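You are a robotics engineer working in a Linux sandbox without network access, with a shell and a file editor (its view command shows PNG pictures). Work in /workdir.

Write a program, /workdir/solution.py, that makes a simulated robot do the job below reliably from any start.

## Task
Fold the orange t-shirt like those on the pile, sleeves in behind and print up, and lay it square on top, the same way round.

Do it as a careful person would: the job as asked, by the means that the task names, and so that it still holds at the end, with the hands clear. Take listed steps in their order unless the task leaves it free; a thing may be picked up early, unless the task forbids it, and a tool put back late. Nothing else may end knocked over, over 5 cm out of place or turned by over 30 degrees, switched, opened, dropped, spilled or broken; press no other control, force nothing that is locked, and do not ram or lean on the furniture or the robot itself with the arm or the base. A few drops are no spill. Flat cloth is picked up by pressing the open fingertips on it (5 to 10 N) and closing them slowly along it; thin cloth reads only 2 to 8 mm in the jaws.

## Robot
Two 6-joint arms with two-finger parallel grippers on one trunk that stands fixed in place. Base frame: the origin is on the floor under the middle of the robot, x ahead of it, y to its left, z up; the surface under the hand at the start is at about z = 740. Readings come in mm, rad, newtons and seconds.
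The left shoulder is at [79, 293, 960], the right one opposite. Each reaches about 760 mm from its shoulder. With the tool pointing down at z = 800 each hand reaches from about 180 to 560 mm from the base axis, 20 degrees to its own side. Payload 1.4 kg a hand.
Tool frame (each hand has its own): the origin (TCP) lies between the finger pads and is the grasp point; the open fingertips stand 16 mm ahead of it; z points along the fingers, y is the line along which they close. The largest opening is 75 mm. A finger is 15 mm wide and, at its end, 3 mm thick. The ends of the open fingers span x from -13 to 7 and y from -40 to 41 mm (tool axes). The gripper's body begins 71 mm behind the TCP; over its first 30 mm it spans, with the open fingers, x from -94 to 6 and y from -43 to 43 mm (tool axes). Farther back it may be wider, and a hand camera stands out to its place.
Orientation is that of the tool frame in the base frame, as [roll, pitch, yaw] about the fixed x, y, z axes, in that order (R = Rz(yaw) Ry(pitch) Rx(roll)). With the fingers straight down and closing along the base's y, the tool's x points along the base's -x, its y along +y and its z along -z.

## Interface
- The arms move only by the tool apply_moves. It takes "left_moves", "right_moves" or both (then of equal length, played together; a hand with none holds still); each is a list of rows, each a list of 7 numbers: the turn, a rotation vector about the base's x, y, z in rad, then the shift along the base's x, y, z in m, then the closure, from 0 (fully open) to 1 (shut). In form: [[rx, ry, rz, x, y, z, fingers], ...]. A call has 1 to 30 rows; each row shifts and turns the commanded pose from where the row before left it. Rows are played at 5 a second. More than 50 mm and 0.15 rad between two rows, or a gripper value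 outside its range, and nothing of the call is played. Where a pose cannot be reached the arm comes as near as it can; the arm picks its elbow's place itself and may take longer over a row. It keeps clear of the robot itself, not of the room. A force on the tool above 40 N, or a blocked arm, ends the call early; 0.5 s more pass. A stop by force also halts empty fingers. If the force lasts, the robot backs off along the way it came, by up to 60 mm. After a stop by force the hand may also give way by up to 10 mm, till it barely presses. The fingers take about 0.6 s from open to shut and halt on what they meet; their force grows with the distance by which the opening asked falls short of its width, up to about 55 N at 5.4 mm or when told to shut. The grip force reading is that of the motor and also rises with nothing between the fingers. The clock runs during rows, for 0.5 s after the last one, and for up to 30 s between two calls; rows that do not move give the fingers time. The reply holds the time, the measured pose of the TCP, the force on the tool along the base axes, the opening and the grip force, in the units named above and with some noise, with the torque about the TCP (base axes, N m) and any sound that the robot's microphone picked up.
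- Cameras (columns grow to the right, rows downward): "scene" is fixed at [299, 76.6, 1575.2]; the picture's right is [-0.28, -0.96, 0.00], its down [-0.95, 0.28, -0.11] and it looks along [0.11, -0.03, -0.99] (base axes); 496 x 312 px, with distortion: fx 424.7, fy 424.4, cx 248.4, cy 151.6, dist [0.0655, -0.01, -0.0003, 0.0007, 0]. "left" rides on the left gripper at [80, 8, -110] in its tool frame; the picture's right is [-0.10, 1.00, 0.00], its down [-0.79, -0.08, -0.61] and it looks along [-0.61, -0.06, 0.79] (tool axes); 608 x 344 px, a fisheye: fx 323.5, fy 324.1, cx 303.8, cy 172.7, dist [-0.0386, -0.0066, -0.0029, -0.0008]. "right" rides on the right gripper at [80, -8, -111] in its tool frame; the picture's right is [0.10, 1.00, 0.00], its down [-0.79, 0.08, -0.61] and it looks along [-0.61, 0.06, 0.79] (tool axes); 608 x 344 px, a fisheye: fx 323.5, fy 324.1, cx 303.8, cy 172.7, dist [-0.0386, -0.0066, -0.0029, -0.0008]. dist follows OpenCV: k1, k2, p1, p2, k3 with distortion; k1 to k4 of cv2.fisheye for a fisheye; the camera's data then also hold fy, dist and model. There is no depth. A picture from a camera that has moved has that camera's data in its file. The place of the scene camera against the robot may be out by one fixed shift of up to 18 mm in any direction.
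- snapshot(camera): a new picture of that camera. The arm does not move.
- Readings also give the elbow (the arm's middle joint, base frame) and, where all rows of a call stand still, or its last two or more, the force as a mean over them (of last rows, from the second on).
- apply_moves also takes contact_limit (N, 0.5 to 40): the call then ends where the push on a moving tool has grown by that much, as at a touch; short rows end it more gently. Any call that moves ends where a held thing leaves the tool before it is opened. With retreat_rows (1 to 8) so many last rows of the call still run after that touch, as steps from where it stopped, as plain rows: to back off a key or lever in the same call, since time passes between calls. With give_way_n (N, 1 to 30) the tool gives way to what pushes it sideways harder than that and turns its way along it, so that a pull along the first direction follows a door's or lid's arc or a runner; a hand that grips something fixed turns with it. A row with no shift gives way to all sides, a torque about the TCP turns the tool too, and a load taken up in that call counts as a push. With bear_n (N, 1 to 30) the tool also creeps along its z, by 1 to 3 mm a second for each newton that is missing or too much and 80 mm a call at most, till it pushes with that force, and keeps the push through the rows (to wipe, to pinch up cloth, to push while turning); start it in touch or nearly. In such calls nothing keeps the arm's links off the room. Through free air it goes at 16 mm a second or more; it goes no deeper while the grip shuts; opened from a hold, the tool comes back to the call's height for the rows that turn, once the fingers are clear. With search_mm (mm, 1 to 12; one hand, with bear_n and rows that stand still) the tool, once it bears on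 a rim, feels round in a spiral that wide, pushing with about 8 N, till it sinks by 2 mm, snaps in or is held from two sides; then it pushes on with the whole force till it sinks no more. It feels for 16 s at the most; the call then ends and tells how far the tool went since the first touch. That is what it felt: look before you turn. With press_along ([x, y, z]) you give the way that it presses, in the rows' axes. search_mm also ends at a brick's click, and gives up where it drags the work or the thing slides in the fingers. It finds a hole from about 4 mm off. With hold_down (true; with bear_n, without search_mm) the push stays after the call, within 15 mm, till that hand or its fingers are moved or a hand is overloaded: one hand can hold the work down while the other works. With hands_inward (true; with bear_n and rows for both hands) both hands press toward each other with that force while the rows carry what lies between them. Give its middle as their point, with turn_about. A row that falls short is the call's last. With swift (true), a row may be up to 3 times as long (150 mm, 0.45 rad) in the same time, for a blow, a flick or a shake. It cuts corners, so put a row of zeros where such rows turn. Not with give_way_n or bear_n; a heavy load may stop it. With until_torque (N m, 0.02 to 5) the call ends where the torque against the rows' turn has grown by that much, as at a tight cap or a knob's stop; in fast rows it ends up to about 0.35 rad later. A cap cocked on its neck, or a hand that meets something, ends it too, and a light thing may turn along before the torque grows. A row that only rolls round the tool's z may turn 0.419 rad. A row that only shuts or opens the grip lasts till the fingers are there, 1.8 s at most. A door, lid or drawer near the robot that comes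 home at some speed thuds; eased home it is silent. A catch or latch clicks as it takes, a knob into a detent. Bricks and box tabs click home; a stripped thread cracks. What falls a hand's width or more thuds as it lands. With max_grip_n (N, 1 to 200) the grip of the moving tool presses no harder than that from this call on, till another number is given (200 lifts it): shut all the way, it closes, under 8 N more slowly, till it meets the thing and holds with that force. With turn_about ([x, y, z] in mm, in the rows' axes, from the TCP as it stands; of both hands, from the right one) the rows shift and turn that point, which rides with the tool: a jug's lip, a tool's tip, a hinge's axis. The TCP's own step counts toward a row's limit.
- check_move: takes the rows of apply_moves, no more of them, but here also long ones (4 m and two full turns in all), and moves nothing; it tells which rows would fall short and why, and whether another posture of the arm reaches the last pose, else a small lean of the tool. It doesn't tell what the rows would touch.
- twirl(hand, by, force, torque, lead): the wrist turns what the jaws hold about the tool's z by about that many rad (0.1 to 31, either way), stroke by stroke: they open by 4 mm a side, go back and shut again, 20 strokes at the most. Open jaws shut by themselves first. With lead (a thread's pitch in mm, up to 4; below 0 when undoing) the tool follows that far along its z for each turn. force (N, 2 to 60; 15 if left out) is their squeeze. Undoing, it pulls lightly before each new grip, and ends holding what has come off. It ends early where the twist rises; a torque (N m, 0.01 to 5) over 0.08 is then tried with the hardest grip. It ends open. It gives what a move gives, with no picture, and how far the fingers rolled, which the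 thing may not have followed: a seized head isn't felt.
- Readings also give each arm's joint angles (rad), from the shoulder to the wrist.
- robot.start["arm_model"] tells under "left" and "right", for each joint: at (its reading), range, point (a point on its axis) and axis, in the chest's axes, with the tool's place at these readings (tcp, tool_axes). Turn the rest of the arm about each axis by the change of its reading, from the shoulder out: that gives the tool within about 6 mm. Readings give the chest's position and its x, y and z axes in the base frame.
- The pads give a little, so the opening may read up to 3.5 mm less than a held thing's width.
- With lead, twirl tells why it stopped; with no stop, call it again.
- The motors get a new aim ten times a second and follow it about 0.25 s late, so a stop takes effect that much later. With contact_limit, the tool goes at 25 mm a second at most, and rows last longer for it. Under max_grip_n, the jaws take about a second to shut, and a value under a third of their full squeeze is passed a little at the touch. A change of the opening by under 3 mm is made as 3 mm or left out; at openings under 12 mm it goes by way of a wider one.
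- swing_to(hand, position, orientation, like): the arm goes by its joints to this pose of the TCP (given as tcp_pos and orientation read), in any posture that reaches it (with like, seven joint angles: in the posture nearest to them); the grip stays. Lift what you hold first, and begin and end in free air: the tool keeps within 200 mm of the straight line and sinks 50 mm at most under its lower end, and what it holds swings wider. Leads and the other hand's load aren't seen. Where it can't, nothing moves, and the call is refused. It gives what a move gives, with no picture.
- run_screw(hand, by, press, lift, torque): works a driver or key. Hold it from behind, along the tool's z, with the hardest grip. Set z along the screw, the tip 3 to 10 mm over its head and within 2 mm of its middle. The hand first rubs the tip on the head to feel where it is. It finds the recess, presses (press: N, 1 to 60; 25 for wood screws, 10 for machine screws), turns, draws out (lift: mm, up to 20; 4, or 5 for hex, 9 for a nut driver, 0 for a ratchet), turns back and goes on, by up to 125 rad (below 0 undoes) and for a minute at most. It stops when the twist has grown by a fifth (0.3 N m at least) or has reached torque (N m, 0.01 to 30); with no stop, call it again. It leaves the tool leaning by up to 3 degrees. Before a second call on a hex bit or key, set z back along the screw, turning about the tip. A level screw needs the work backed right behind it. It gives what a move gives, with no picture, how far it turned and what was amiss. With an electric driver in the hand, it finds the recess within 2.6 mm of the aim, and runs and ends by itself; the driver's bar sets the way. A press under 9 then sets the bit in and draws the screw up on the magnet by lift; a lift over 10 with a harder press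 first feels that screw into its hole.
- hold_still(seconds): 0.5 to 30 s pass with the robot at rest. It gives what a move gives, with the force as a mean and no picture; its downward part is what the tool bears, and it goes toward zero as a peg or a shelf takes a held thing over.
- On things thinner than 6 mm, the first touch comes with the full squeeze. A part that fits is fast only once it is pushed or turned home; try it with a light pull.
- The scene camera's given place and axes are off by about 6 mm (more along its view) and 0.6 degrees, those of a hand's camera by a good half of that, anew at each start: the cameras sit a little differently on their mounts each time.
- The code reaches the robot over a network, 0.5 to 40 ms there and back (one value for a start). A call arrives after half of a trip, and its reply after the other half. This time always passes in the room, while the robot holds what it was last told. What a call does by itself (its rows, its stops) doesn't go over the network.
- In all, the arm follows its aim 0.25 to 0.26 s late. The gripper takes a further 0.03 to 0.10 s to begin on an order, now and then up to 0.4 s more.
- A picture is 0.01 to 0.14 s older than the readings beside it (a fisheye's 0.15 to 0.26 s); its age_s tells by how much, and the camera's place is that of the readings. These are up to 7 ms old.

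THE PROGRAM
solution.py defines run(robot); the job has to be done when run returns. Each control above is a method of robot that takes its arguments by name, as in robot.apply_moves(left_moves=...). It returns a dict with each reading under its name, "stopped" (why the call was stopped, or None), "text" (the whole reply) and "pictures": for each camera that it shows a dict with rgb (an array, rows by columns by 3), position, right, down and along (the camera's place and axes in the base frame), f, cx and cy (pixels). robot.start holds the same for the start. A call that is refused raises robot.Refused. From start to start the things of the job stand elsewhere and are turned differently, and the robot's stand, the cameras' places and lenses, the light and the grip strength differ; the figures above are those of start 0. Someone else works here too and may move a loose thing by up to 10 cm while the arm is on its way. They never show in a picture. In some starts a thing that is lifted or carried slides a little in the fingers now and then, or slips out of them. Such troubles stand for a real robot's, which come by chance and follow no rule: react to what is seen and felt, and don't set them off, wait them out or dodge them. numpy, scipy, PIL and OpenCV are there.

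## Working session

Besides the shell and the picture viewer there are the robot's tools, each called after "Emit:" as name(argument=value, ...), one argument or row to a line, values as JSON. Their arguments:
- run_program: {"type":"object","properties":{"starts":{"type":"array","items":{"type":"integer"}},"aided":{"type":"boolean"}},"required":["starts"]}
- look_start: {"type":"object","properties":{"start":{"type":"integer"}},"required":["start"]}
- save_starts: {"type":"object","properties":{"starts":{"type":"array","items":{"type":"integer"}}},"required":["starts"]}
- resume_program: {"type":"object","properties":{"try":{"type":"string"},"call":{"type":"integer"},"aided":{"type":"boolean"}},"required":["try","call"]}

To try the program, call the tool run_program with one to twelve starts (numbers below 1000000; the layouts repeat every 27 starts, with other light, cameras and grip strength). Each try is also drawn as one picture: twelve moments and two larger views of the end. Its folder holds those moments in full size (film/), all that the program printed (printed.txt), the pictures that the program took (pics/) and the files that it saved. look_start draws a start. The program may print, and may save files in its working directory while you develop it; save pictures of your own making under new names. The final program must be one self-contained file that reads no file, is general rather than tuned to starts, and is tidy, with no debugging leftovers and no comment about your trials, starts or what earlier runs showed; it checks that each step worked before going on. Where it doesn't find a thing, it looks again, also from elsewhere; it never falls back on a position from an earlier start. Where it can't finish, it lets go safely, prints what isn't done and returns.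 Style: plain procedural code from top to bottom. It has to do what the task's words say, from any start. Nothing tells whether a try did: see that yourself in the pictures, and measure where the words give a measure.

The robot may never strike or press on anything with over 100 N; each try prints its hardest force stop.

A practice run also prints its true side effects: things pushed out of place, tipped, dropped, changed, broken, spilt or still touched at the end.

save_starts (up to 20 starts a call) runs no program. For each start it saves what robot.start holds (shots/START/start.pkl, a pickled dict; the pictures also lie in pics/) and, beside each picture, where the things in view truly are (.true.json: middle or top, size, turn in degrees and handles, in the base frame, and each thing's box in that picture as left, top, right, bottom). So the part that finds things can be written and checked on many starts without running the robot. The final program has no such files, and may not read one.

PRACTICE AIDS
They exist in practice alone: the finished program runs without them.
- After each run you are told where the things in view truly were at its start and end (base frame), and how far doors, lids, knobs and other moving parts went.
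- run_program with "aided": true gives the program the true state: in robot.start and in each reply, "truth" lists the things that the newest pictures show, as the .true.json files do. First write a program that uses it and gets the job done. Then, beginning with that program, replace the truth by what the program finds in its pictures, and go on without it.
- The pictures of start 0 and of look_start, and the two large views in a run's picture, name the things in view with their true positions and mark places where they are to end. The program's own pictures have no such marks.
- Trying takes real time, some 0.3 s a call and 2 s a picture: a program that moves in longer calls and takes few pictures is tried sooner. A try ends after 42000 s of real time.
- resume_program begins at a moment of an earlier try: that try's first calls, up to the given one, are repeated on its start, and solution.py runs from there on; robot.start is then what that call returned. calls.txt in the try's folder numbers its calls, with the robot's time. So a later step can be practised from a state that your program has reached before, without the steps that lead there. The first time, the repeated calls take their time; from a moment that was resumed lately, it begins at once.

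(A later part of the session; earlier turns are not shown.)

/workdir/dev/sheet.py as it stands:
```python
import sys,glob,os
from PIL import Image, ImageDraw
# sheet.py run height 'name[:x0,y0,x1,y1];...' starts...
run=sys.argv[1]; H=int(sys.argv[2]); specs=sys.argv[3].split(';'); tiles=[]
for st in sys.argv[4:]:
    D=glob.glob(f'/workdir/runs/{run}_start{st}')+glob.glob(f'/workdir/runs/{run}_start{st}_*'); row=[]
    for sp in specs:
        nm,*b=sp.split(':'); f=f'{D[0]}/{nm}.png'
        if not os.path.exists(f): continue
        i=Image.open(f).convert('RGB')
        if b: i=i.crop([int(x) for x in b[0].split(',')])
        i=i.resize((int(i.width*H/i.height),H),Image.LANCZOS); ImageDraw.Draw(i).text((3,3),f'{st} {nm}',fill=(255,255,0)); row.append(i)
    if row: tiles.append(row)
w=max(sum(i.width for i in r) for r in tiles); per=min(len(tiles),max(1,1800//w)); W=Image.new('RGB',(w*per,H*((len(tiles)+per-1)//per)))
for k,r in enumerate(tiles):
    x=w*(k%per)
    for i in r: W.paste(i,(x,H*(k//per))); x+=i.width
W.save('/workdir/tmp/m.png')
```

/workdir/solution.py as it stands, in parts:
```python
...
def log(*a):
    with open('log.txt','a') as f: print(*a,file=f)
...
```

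View /workdir/tmp/m.png

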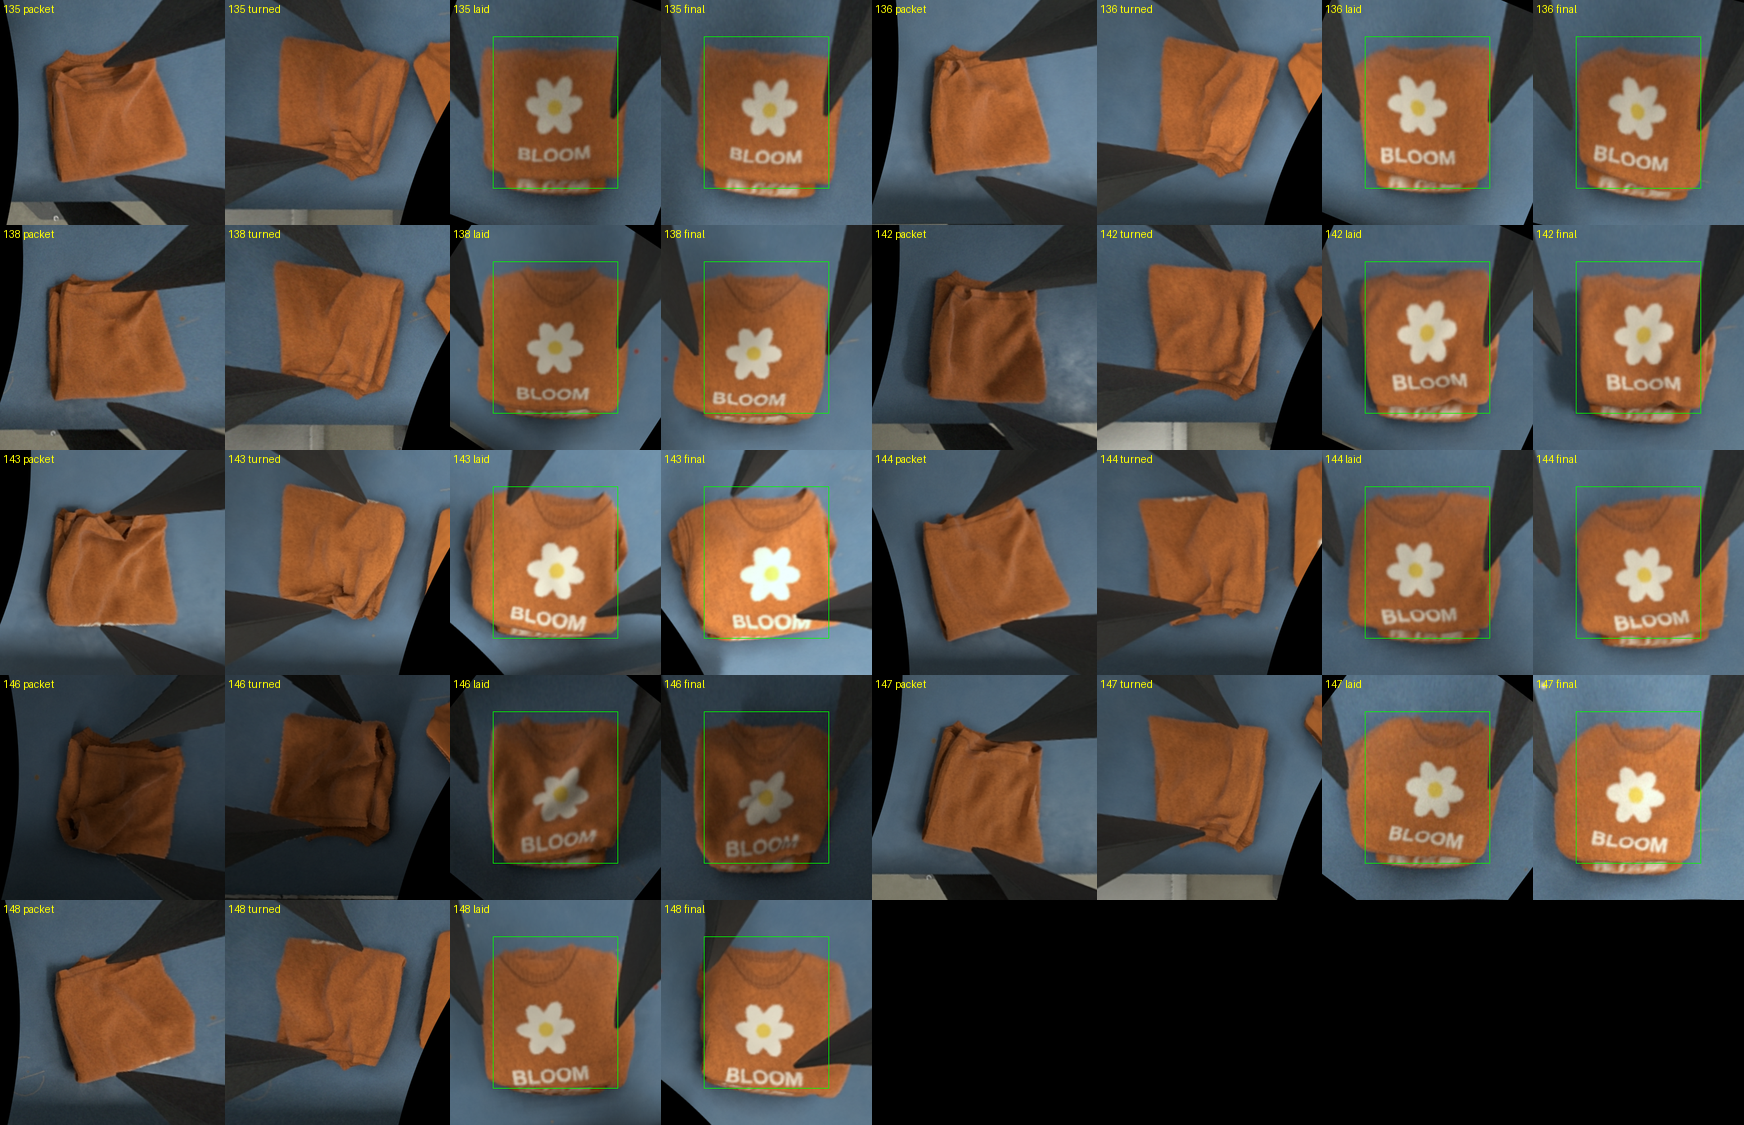

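```bash
cd /workdir/dev; python3 - <<'EOF'
from PIL import Image, ImageDraw
rows=[]
for s in (142,135,147,144,148,143):
    i=Image.open(f'/workdir/runs/025_start{s}/seq.png').convert('RGB'); 
    tiles=[i.crop((310*(k%6),240*(k//6),310*(k%6)+310,240*(k//6)+240)) for k in range(6*(i.height//240))]
    rows.append((s,tiles[2:8]))
W=Image.new('RGB',(310*6,240*len(rows)))
for r,(s,t) in enumerate(rows):
    for k,x in enumerate(t): W.paste(x,(310*k,240*r))
    ImageDraw.Draw(W).text((3,240*r+3),str(s),fill=(255,255,0))
W.save('/workdir/tmp/m.png')
EOF
```

```text
(no output)
```

View /workdir/tmp/m.png

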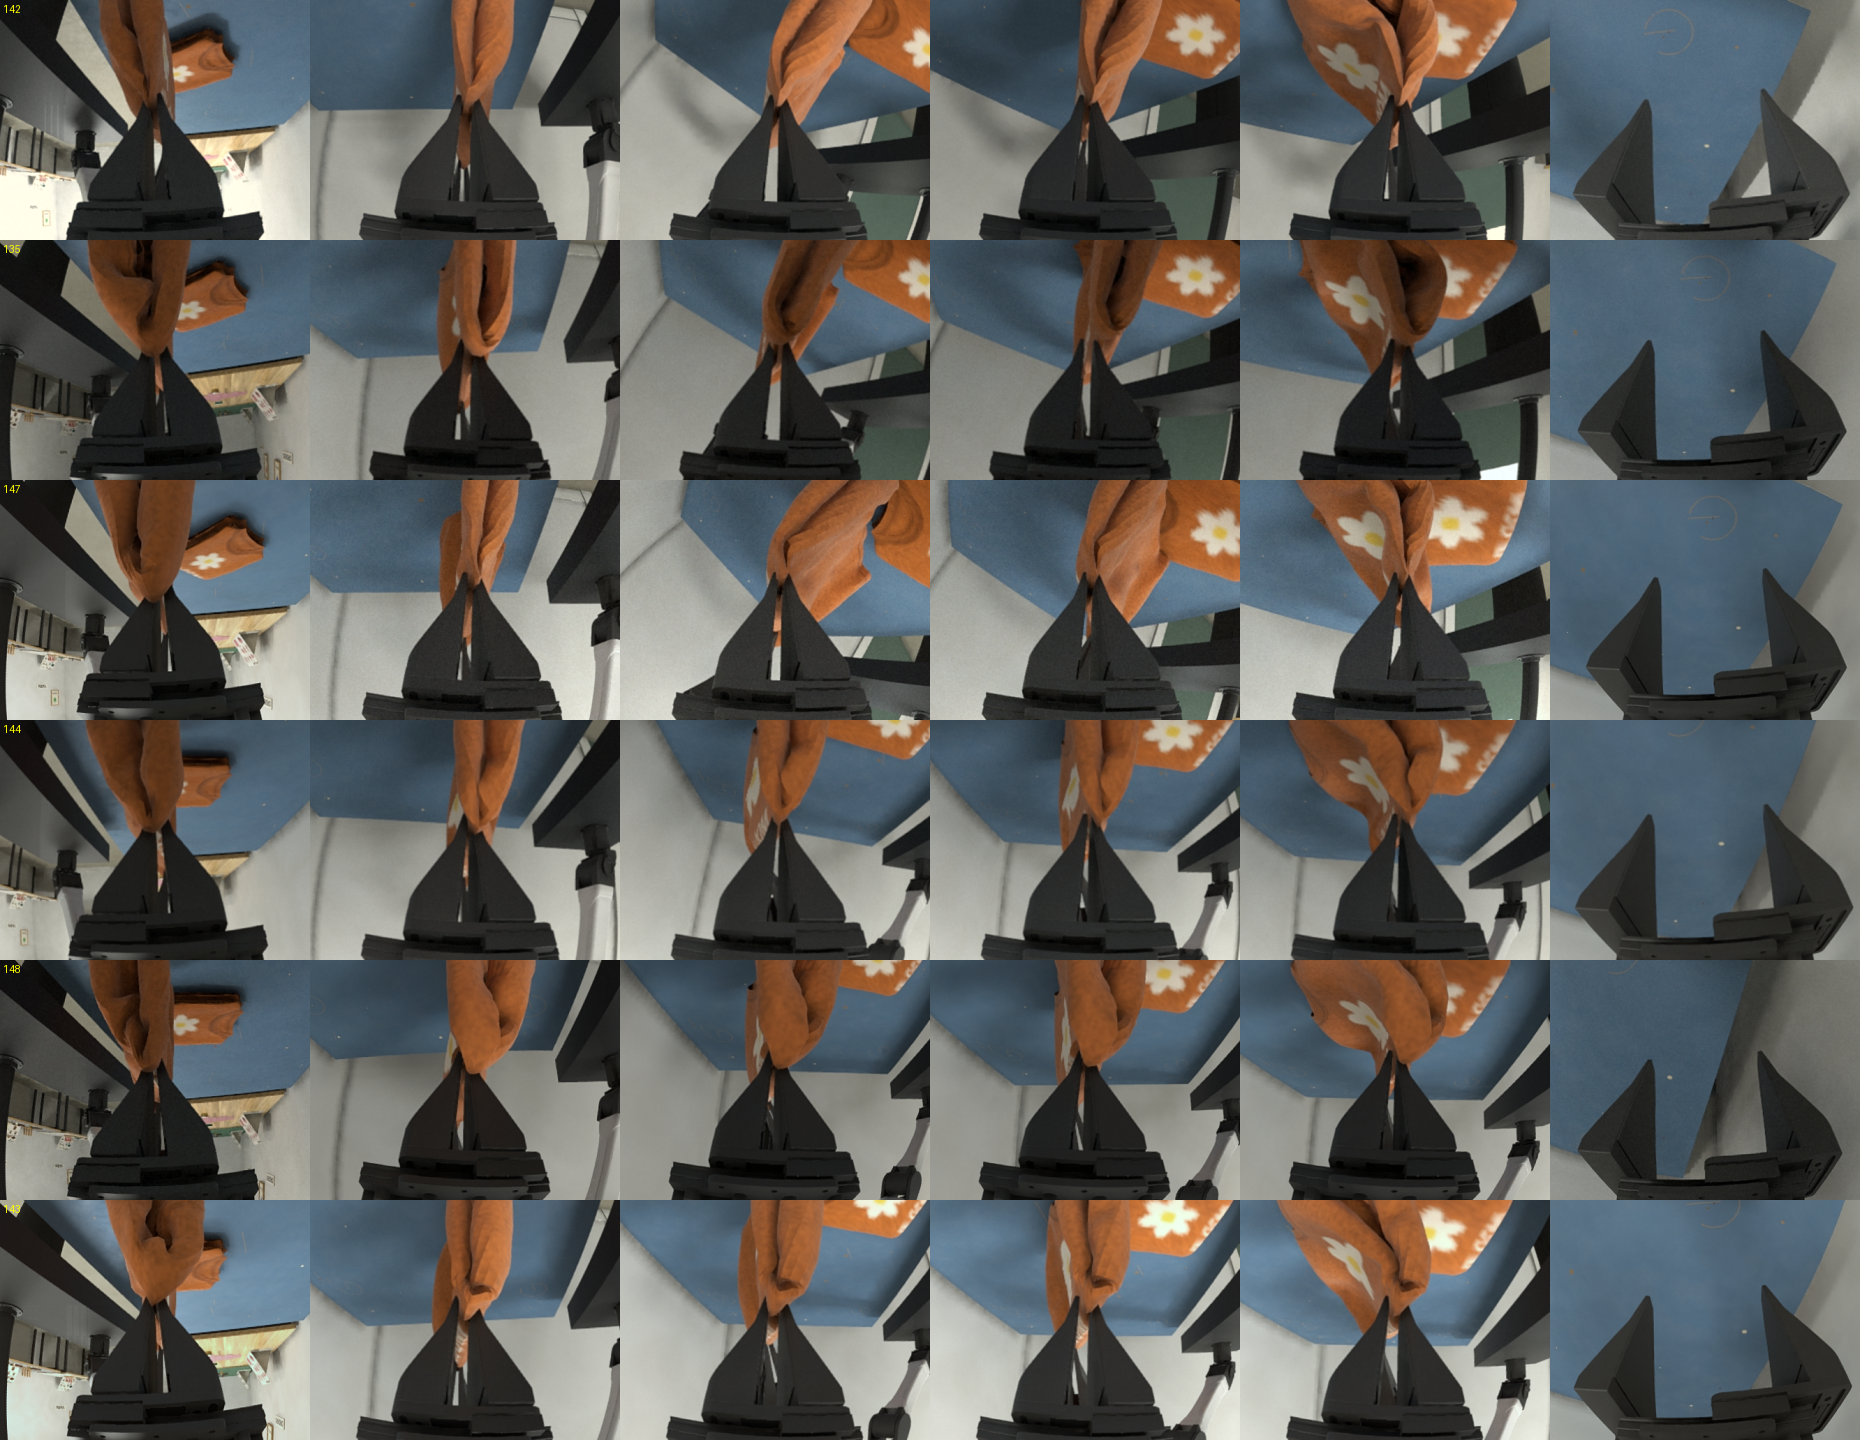

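View /workdir/runs/025_start147/film.png

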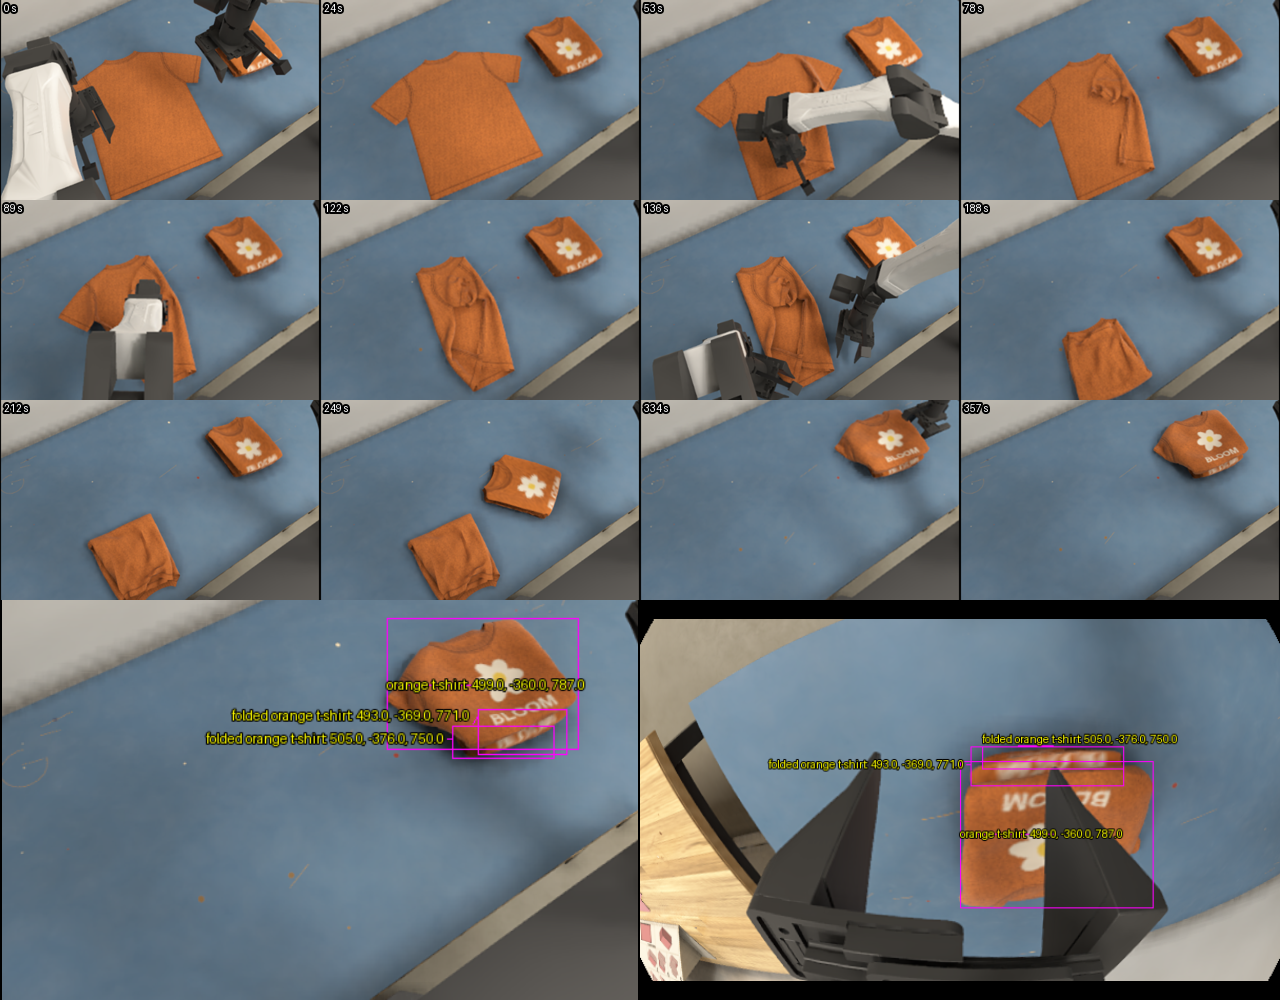

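```bash
cd /workdir/dev; cat > hem.py <<'EOF'
import sys,re,ast,glob,numpy as np
np.set_printoptions(precision=0,suppress=True,linewidth=200)
run=sys.argv[1]
for st in sys.argv[2:]:
    L=open(glob.glob(f'/workdir/runs/{run}_start{st}*')[0]+'/log.txt').read().split('\n'); print('==',st,[l for l in L if l.startswith('LAYOUT')])
    for k,l in enumerate(L):
        if l.startswith('MEASURE') and L[k-1].startswith('{'):
            T=ast.literal_eval(L[k-1]); m=[float(x) for x in re.findall(r'-?\d+\.?\d*',l)]
            a=np.radians(m[2]); R=np.array([[np.cos(a),-np.sin(a)],[np.sin(a),np.cos(a)]]); w=lambda p:((np.array(p)[...,:2]-m[:2])@R).round().astype(int).tolist()
            print('  ',np.array(m),'hem',w(T['own_corners'][:2]),'slv',w(T['own_corners'][2:]),'neck',w(T['neck']),'out',w(T['corners']))
EOF
python3 hem.py 025 135 136 138 142 143 144 147 148 | awk '/==/{print;n=0;next}{n++; if(n==1||n==3)print}'; python3 hem.py 024 108; grep -n "HEM_FOLD =" /workdir/runs/018_start108/solution.py; grep -B3 -A1 -m1 'blocked' /workdir/runs/025_start139/log.txt | cut -c1-220
```

```text
== 135 ['LAYOUT 0 92 10']
   [447. -14.   5. 204. 209.] hem [[198, -33], [187, 37]] slv [[135, 21], [130, -9]] neck [217, -3] out [[8, 112], [12, -102], [212, -85], [208, 95]]
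   [484.  82. 166. 215. 197.] hem [[193, -39], [176, 30]] slv [[130, 13], [124, -14]] neck [210, -9] out [[203, 82], [-3, 98], [5, -110], [206, -91]]
== 136 ['LAYOUT 1 92 30']
   [418.  -4.  -2. 200. 181.] hem [[165, 14], [128, 27]] slv [[124, 48], [80, 64]] neck [201, -6] out [[-8, 98], [1, -86], [218, -60], [190, 83]]
   [467.  78. 164. 210. 172.] hem [[176, 9], [133, 16]] slv [[133, 37], [90, 58]] neck [211, -13] out [[200, 73], [-4, 88], [13, -96], [214, -82]]
== 138 ['LAYOUT 3 84 10']
   [434. -42.  -4. 197. 201.] hem [[190, -21], [195, 4]] slv [[105, -30], [132, -46]] neck [209, -10] out [[12, -113], [202, -91], [202, 91], [9, 104]]
   [469. 101. 171. 208. 198.] hem [[183, -15], [185, 9]] slv [[99, -26], [126, -42]] neck [202, -5] out [[190, 93], [-5, 99], [8, -114], [197, -86]]
== 142 ['LAYOUT 7 92 30']
   [449.  25.  -4. 200. 186.] hem [[164, 2], [141, 14]] slv [[120, -58], [110, 38]] neck [205, 1] out [[2, -90], [196, -89], [200, 91], [3, 96]]
   [476. 116. 176. 213. 181.] hem [[172, -2], [150, 11]] slv [[128, -61], [118, 34]] neck [216, -2] out [[209, 86], [11, 94], [13, -88], [207, -92]]
== 143 ['LAYOUT 8 84 30']
   [423.  35.  -6. 187. 204.] hem [[194, -13], [185, 84]] slv [[111, 35], [79, -24]] neck [188, 30] out [[-5, 99], [12, -111], [207, -77], [197, 84]]
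   [482.  87. 167. 203. 194.] hem [[195, -23], [187, 76]] slv [[114, 28], [78, -30]] neck [191, 19] out [[201, 74], [1, 93], [8, -114], [203, -81]]
== 144 ['LAYOUT 9 92 10']
   [459.  -0.  18. 203. 209.] hem [[224, -41], [192, 42]] slv [[100, -25], [102, 15]] neck [207, -15] out [[7, 105], [13, -107], [230, -74], [217, 89]]
   [477.  88. 163. 207. 202.] hem [[208, -34], [168, 41]] slv [[83, -26], [79, 10]] neck [186, -12] out [[186, 88], [-20, 96], [7, -114], [215, -66]]
== 147 ['LAYOUT 12 84 30']
   [444.  55.  -7. 201. 185.] hem [[150, 19], [173, 23]] slv [[104, -49], [78, 10]] neck [206, 11] out [[3, -99], [201, -79], [201, 90], [3, 98]]
   [467. 117. 173. 212. 180.] hem [[154, 6], [177, 11]] slv [[105, -62], [82, -2]] neck [209, 0] out [[200, 79], [1, 85], [7, -112], [205, -91]]
== 148 ['LAYOUT 13 92 30']
   [ 415. -108.    5.  200.  212.] hem [[186, -32], [167, 28]] slv [[98, -35], [86, 35]] neck [201, -31] out [[15, 103], [6, -109], [197, -103], [203, 75]]
   [481.  92. 169. 204. 200.] hem [[179, -25], [157, 34]] slv [[91, -29], [78, 40]] neck [193, -26] out [[192, 86], [4, 106], [0, -104], [189, -98]]
== 108 []
   [438. -10.   7. 214. 184.] hem [[183, -67], [175, 59]] slv [[129, -41], [127, 18]] neck [214, -8] out [[-1, 87], [-6, -90], [198, -106], [208, 90]]
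   [253. 114.  10. 219. 185.] hem [[180, -72], [170, 56]] slv [[128, -46], [127, 13]] neck [212, -14] out [[-3, 82], [-7, -93], [196, -111], [206, 85]]
   [490. 111. 179. 225. 177.] hem [[199, -59], [182, 57]] slv [[145, -36], [140, 17]] neck [228, -7] out [[219, 87], [9, 83], [9, -93], [212, -105]]
   [488. 112. 180. 223. 177.] hem [[198, -60], [181, 57]] slv [[143, -37], [138, 16]] neck [226, -8] out [[218, 86], [8, 84], [7, -92], [210, -106]]
45:HEM_FOLD = 372.                     # how far along the shirt its hem is carried
 c155 scoop t=155/2074 |l [184 127 795] e=[ 2  1 18] re=1 tilt=24 op=44.6 |r [192  -9 800] e=[ 4  2 23] re=2 tilt=25 op=44.8
   !! left hand OOR: row 1 (row 1: the arm would meet the robot's body; short by 15.0 mm and 0.017 rad)
   !! right hand OOR: row 1 (row 1: the arm would meet the robot's body; short by 24.0 mm and 0.035 rad)
   !! stopped in row 1 (left hand): the arm was blocked (arm near the robot's body); the commanded pose is now the measured one
TROUBLE a move was stopped (stopped in row 1 (left hand): the arm was blocked (arm near the robot's body); the commanded pose is now the measured one)
```

```bash
cd /workdir/dev; ls /workdir/runs | tr '\n' ' ' | grep -o '018_[a-z0-9]*' | tr '\n' ' '; ls /workdir/runs/018_start108; python3 sheet.py 018 300 'step2:130,0,630,640;packet' $(ls /workdir/runs | grep ^018 | sed 's/018_start//')
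```

```text
018_start108 018_start109 018_start111 018_start112 018_start114 018_start115 018_start116 018_start117 018_start118 018_start119 018_start120 018_start121 calls.txt
film
film.png
final.png
flipped.pkl
flipped.png
half.pkl
log.txt
packet.png
pics
printed.txt
sides.pkl
solution.py
step1.png
step2.png
strip.png
```

View /workdir/tmp/m.png

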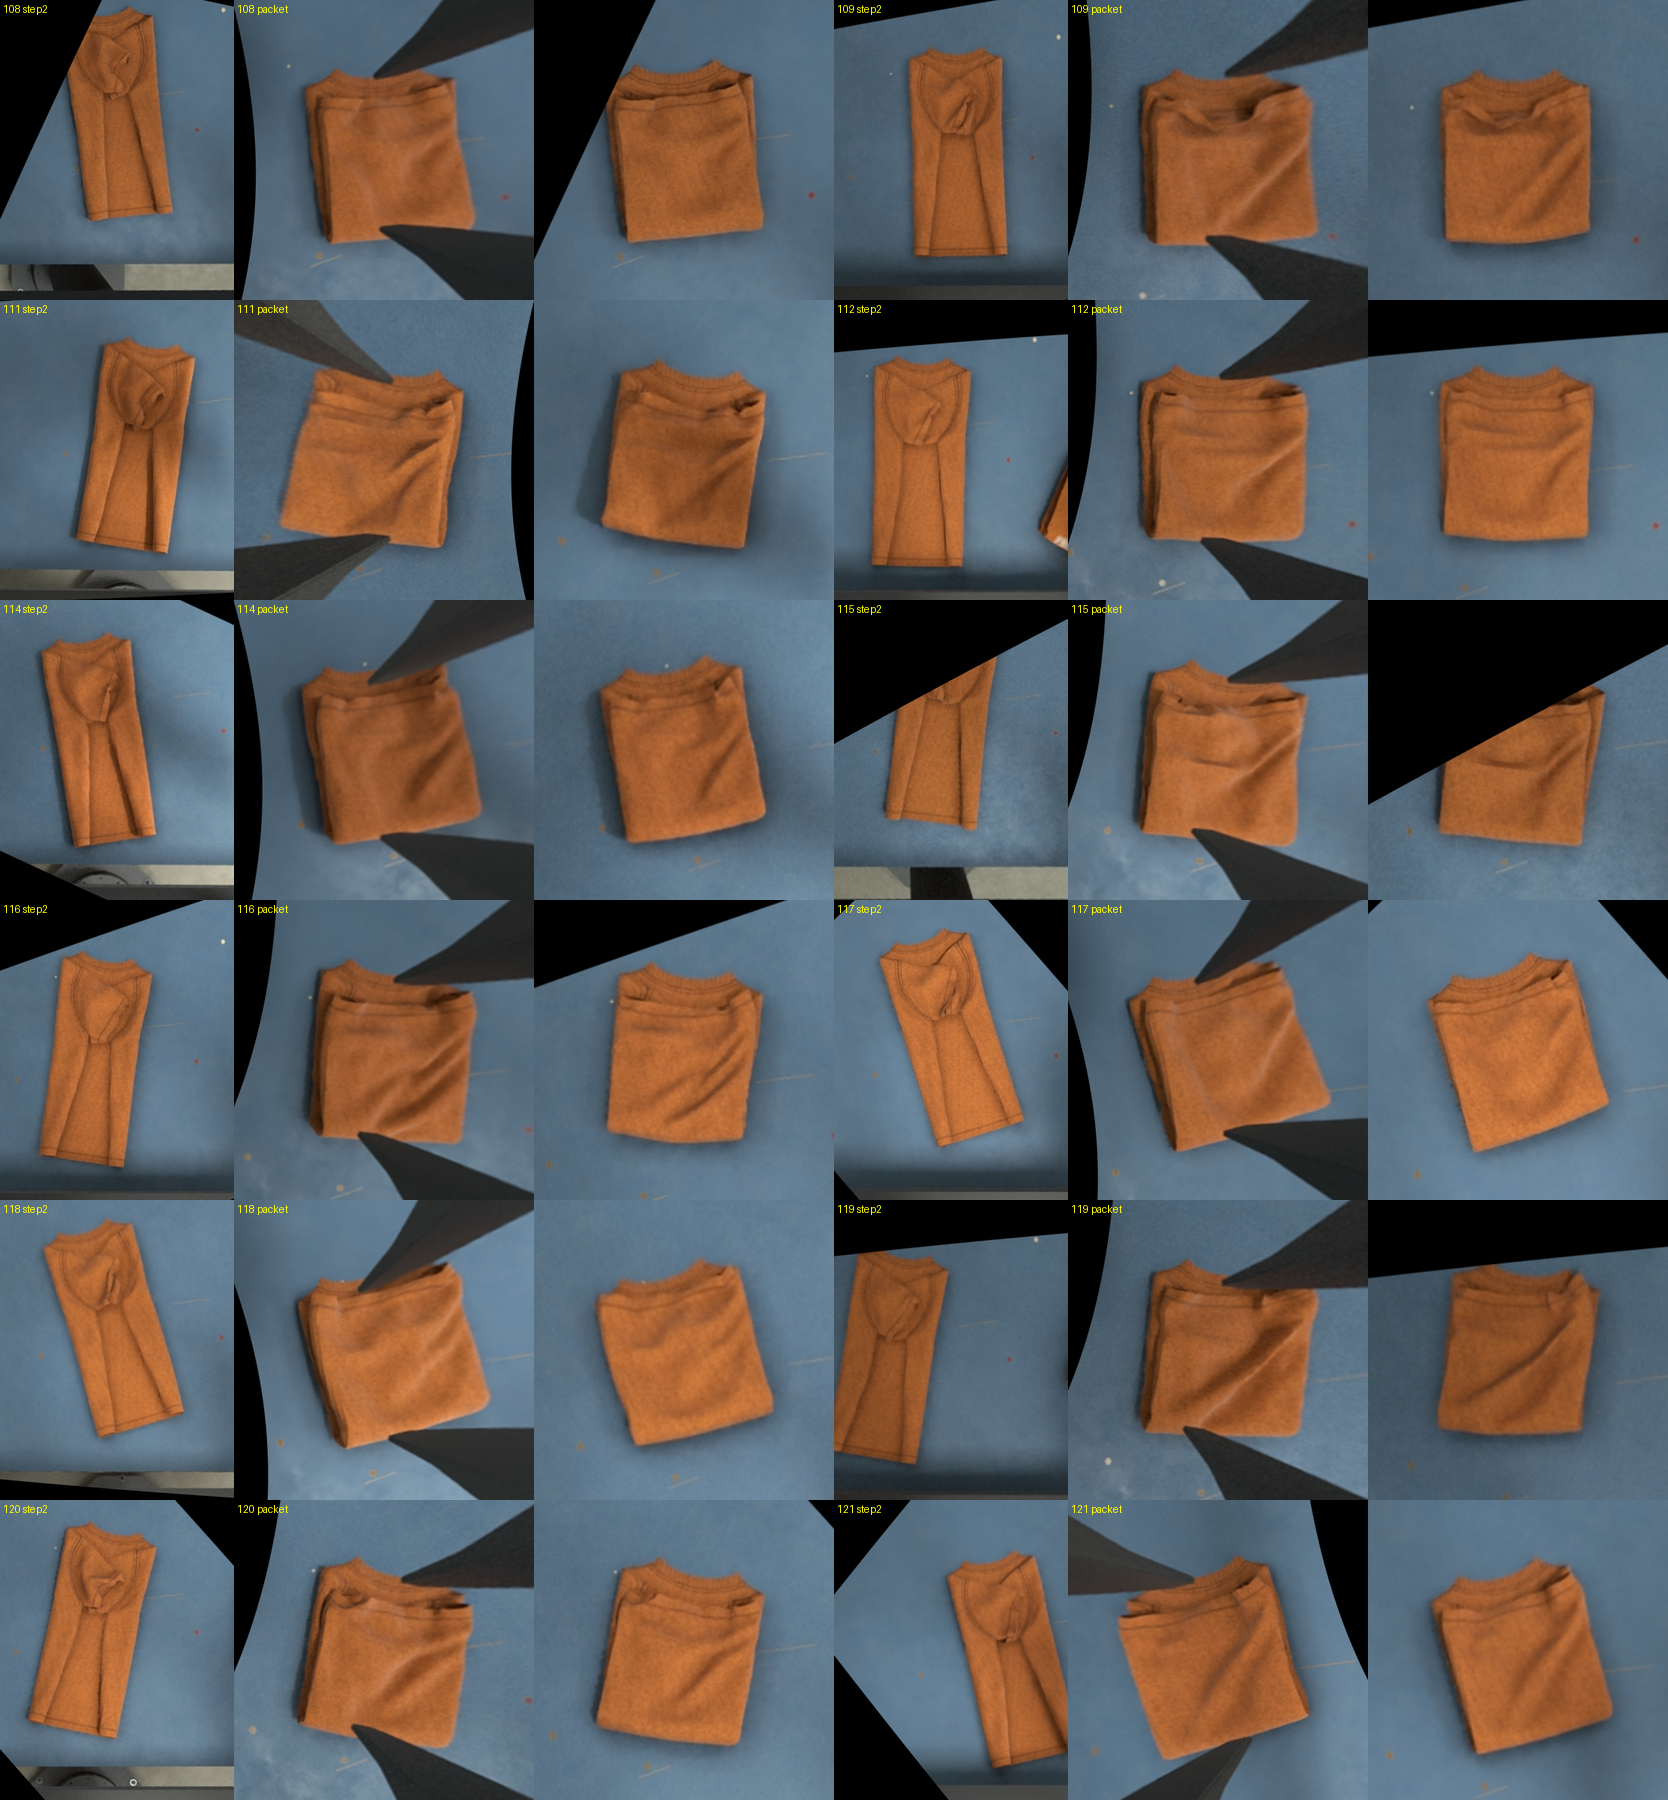

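```bash
cd /workdir/dev; mkdir -p old25; cp core.py grasp.py main.py devtail.py old25/; sed -n '/^def fold_side/,/^def fold_half/p' /workdir/runs/018_start108/solution.py; sed -n '/^def scoop/,/^def arc/p' /workdir/runs/018_start108/solution.py | grep -n -A3 'press = '; grep -h 'held' /workdir/runs/018_start*/log.txt | awk '{print $2, ($4>0.5?"ok":"miss")}' | sort | uniq -c; for s in 135 136 138 139 141 142 143 144 145 146 147 148; do grep -E 'held' /workdir/runs/025_start$s/log.txt | head -8 | awk '{printf "%s:%s/%s ", substr($2,1,1),$3,$4}'; echo; done
```

```text
def fold_side(side):
    """Turn one side of the shirt, with its sleeve, in over the back."""
    hand, done = HAND[side], state['folded']
    scene = look('scene')
    outline = np.clip(SHIRT, [0, -WIDTH / 2 if -1 in done else -np.inf], [np.inf, WIDTH / 2 if 1 in done else np.inf])
    shirt = match_outline([scene], outline, state['shirt'], FLAT)
    shirt = state['shirt'] = fit_outline([scene], SHIRT, shirt, FLAT)[0]
    log('refit', shirt)  #DEV
    along, across = state.get(('flap', side), (324, 248))
    inward = shirt[2] - 90 * side
    grasp = place(shirt, along, side * across), [inward + 180], tool(shirt[2], 5, inward)
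    start = scoop({hand: grasp}, FLAT, 20, scene)[1][hand]
    along, across = within(shirt, start)
    end = place(shirt, along, 2 * side * SIDE_FOLD - across, start[2] + 24 + 5 * len(done))
    way = [(tip, tool(shirt[2])) for tip in arc(start + UP * 24, end, start[2] + 65)]
    try:
        lay_down({hand: way}, heading(inward), 45, shirt[2])
    except Trouble as trouble:
        print('While folding a side:', trouble)
        let_go()
    park([hand])
    scene = look('scene')
    plan_picture('step%d' % (len(done) + 1), [scene]); log(truth())  #DEV
    points = sticking_out(scene, shirt, side)
    if len(points) > 10:
        along = np.clip(points[points[:, 1].argmax(), 0], 30, 324)
        state['flap', side] = along, points[np.argsort(abs(points[:, 0] - along))[:6], 1].max()
        raise Trouble('a side of the shirt still sticks out')
    done.append(side)


def fold_half():
33:        press = dict(bear_n=6, press_along=[0, 0, -1], rows=5)
34-        go({hand: (None, None, None) for hand in hands}, **press)
35-        go({hand: (pose(hand)[0] - outward[hand] * (opening / 2 - 1), None, 0) for hand in hands}, **press)
36-        for hand in hands: look(hand); log('   held', hand, round((points[hand] - pose(hand)[0]) @ outward[hand]), state['reading'][hand + '_opening'])  #DEV
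     36 left ok
     48 right ok
r:19/1.8 r:19/0.0 r:19/2.2 l:16/2.2 l:19/2.2 l:20/3.2 r:21/3.2 l:14/4.3 
r:19/0.0 r:20/1.9 r:17/0.0 r:14/1.9 l:15/0.0 l:14/0.0 l:20/2.4 l:17/0.0 
r:14/0.0 r:20/2.0 r:-5/0.0 r:15/2.0 l:16/0.0 l:21/2.0 l:-5/0.0 l:20/1.3 
r:14/0.0 r:16/0.0 r:17/2.4 r:1/0.0 r:18/1.4 l:19/2.2 l:-4/0.0 l:14/2.2 
r:19/0.4 r:17/2.3 r:-2/0.0 r:18/0.0 r:10/0.0 r:18/2.1 l:14/2.5 l:-4/0.0 
r:17/2.5 r:15/1.5 l:17/2.3 l:17/2.1 l:23/3.2 r:25/3.4 l:16/4.6 r:11/8.2 
r:12/0.0 r:12/1.8 r:19/1.8 l:20/0.0 l:23/0.0 l:28/2.5 l:0/0.0 l:0/0.0 
r:20/1.7 r:18/2.1 l:11/1.9 l:18/1.7 l:21/3.0 r:23/3.2 l:18/3.6 r:15/2.9 
r:21/2.0 r:17/1.5 l:11/2.5 l:16/2.0 l:24/4.8 r:20/0.0 r:14/0.0 r:20/0.0 
r:11/0.0 r:13/3.1 r:16/0.0 r:20/0.0 r:22/0.0 r:17/1.9 l:24/0.0 l:24/2.5 
r:10/0.0 r:11/1.6 r:18/2.2 l:17/2.3 l:16/0.0 l:15/2.2 l:23/3.2 r:-7/0.0 
r:22/0.0 r:24/1.6 r:12/1.6 l:15/0.0 l:14/2.0 l:18/1.6 l:21/3.1 r:24/3.1 
```

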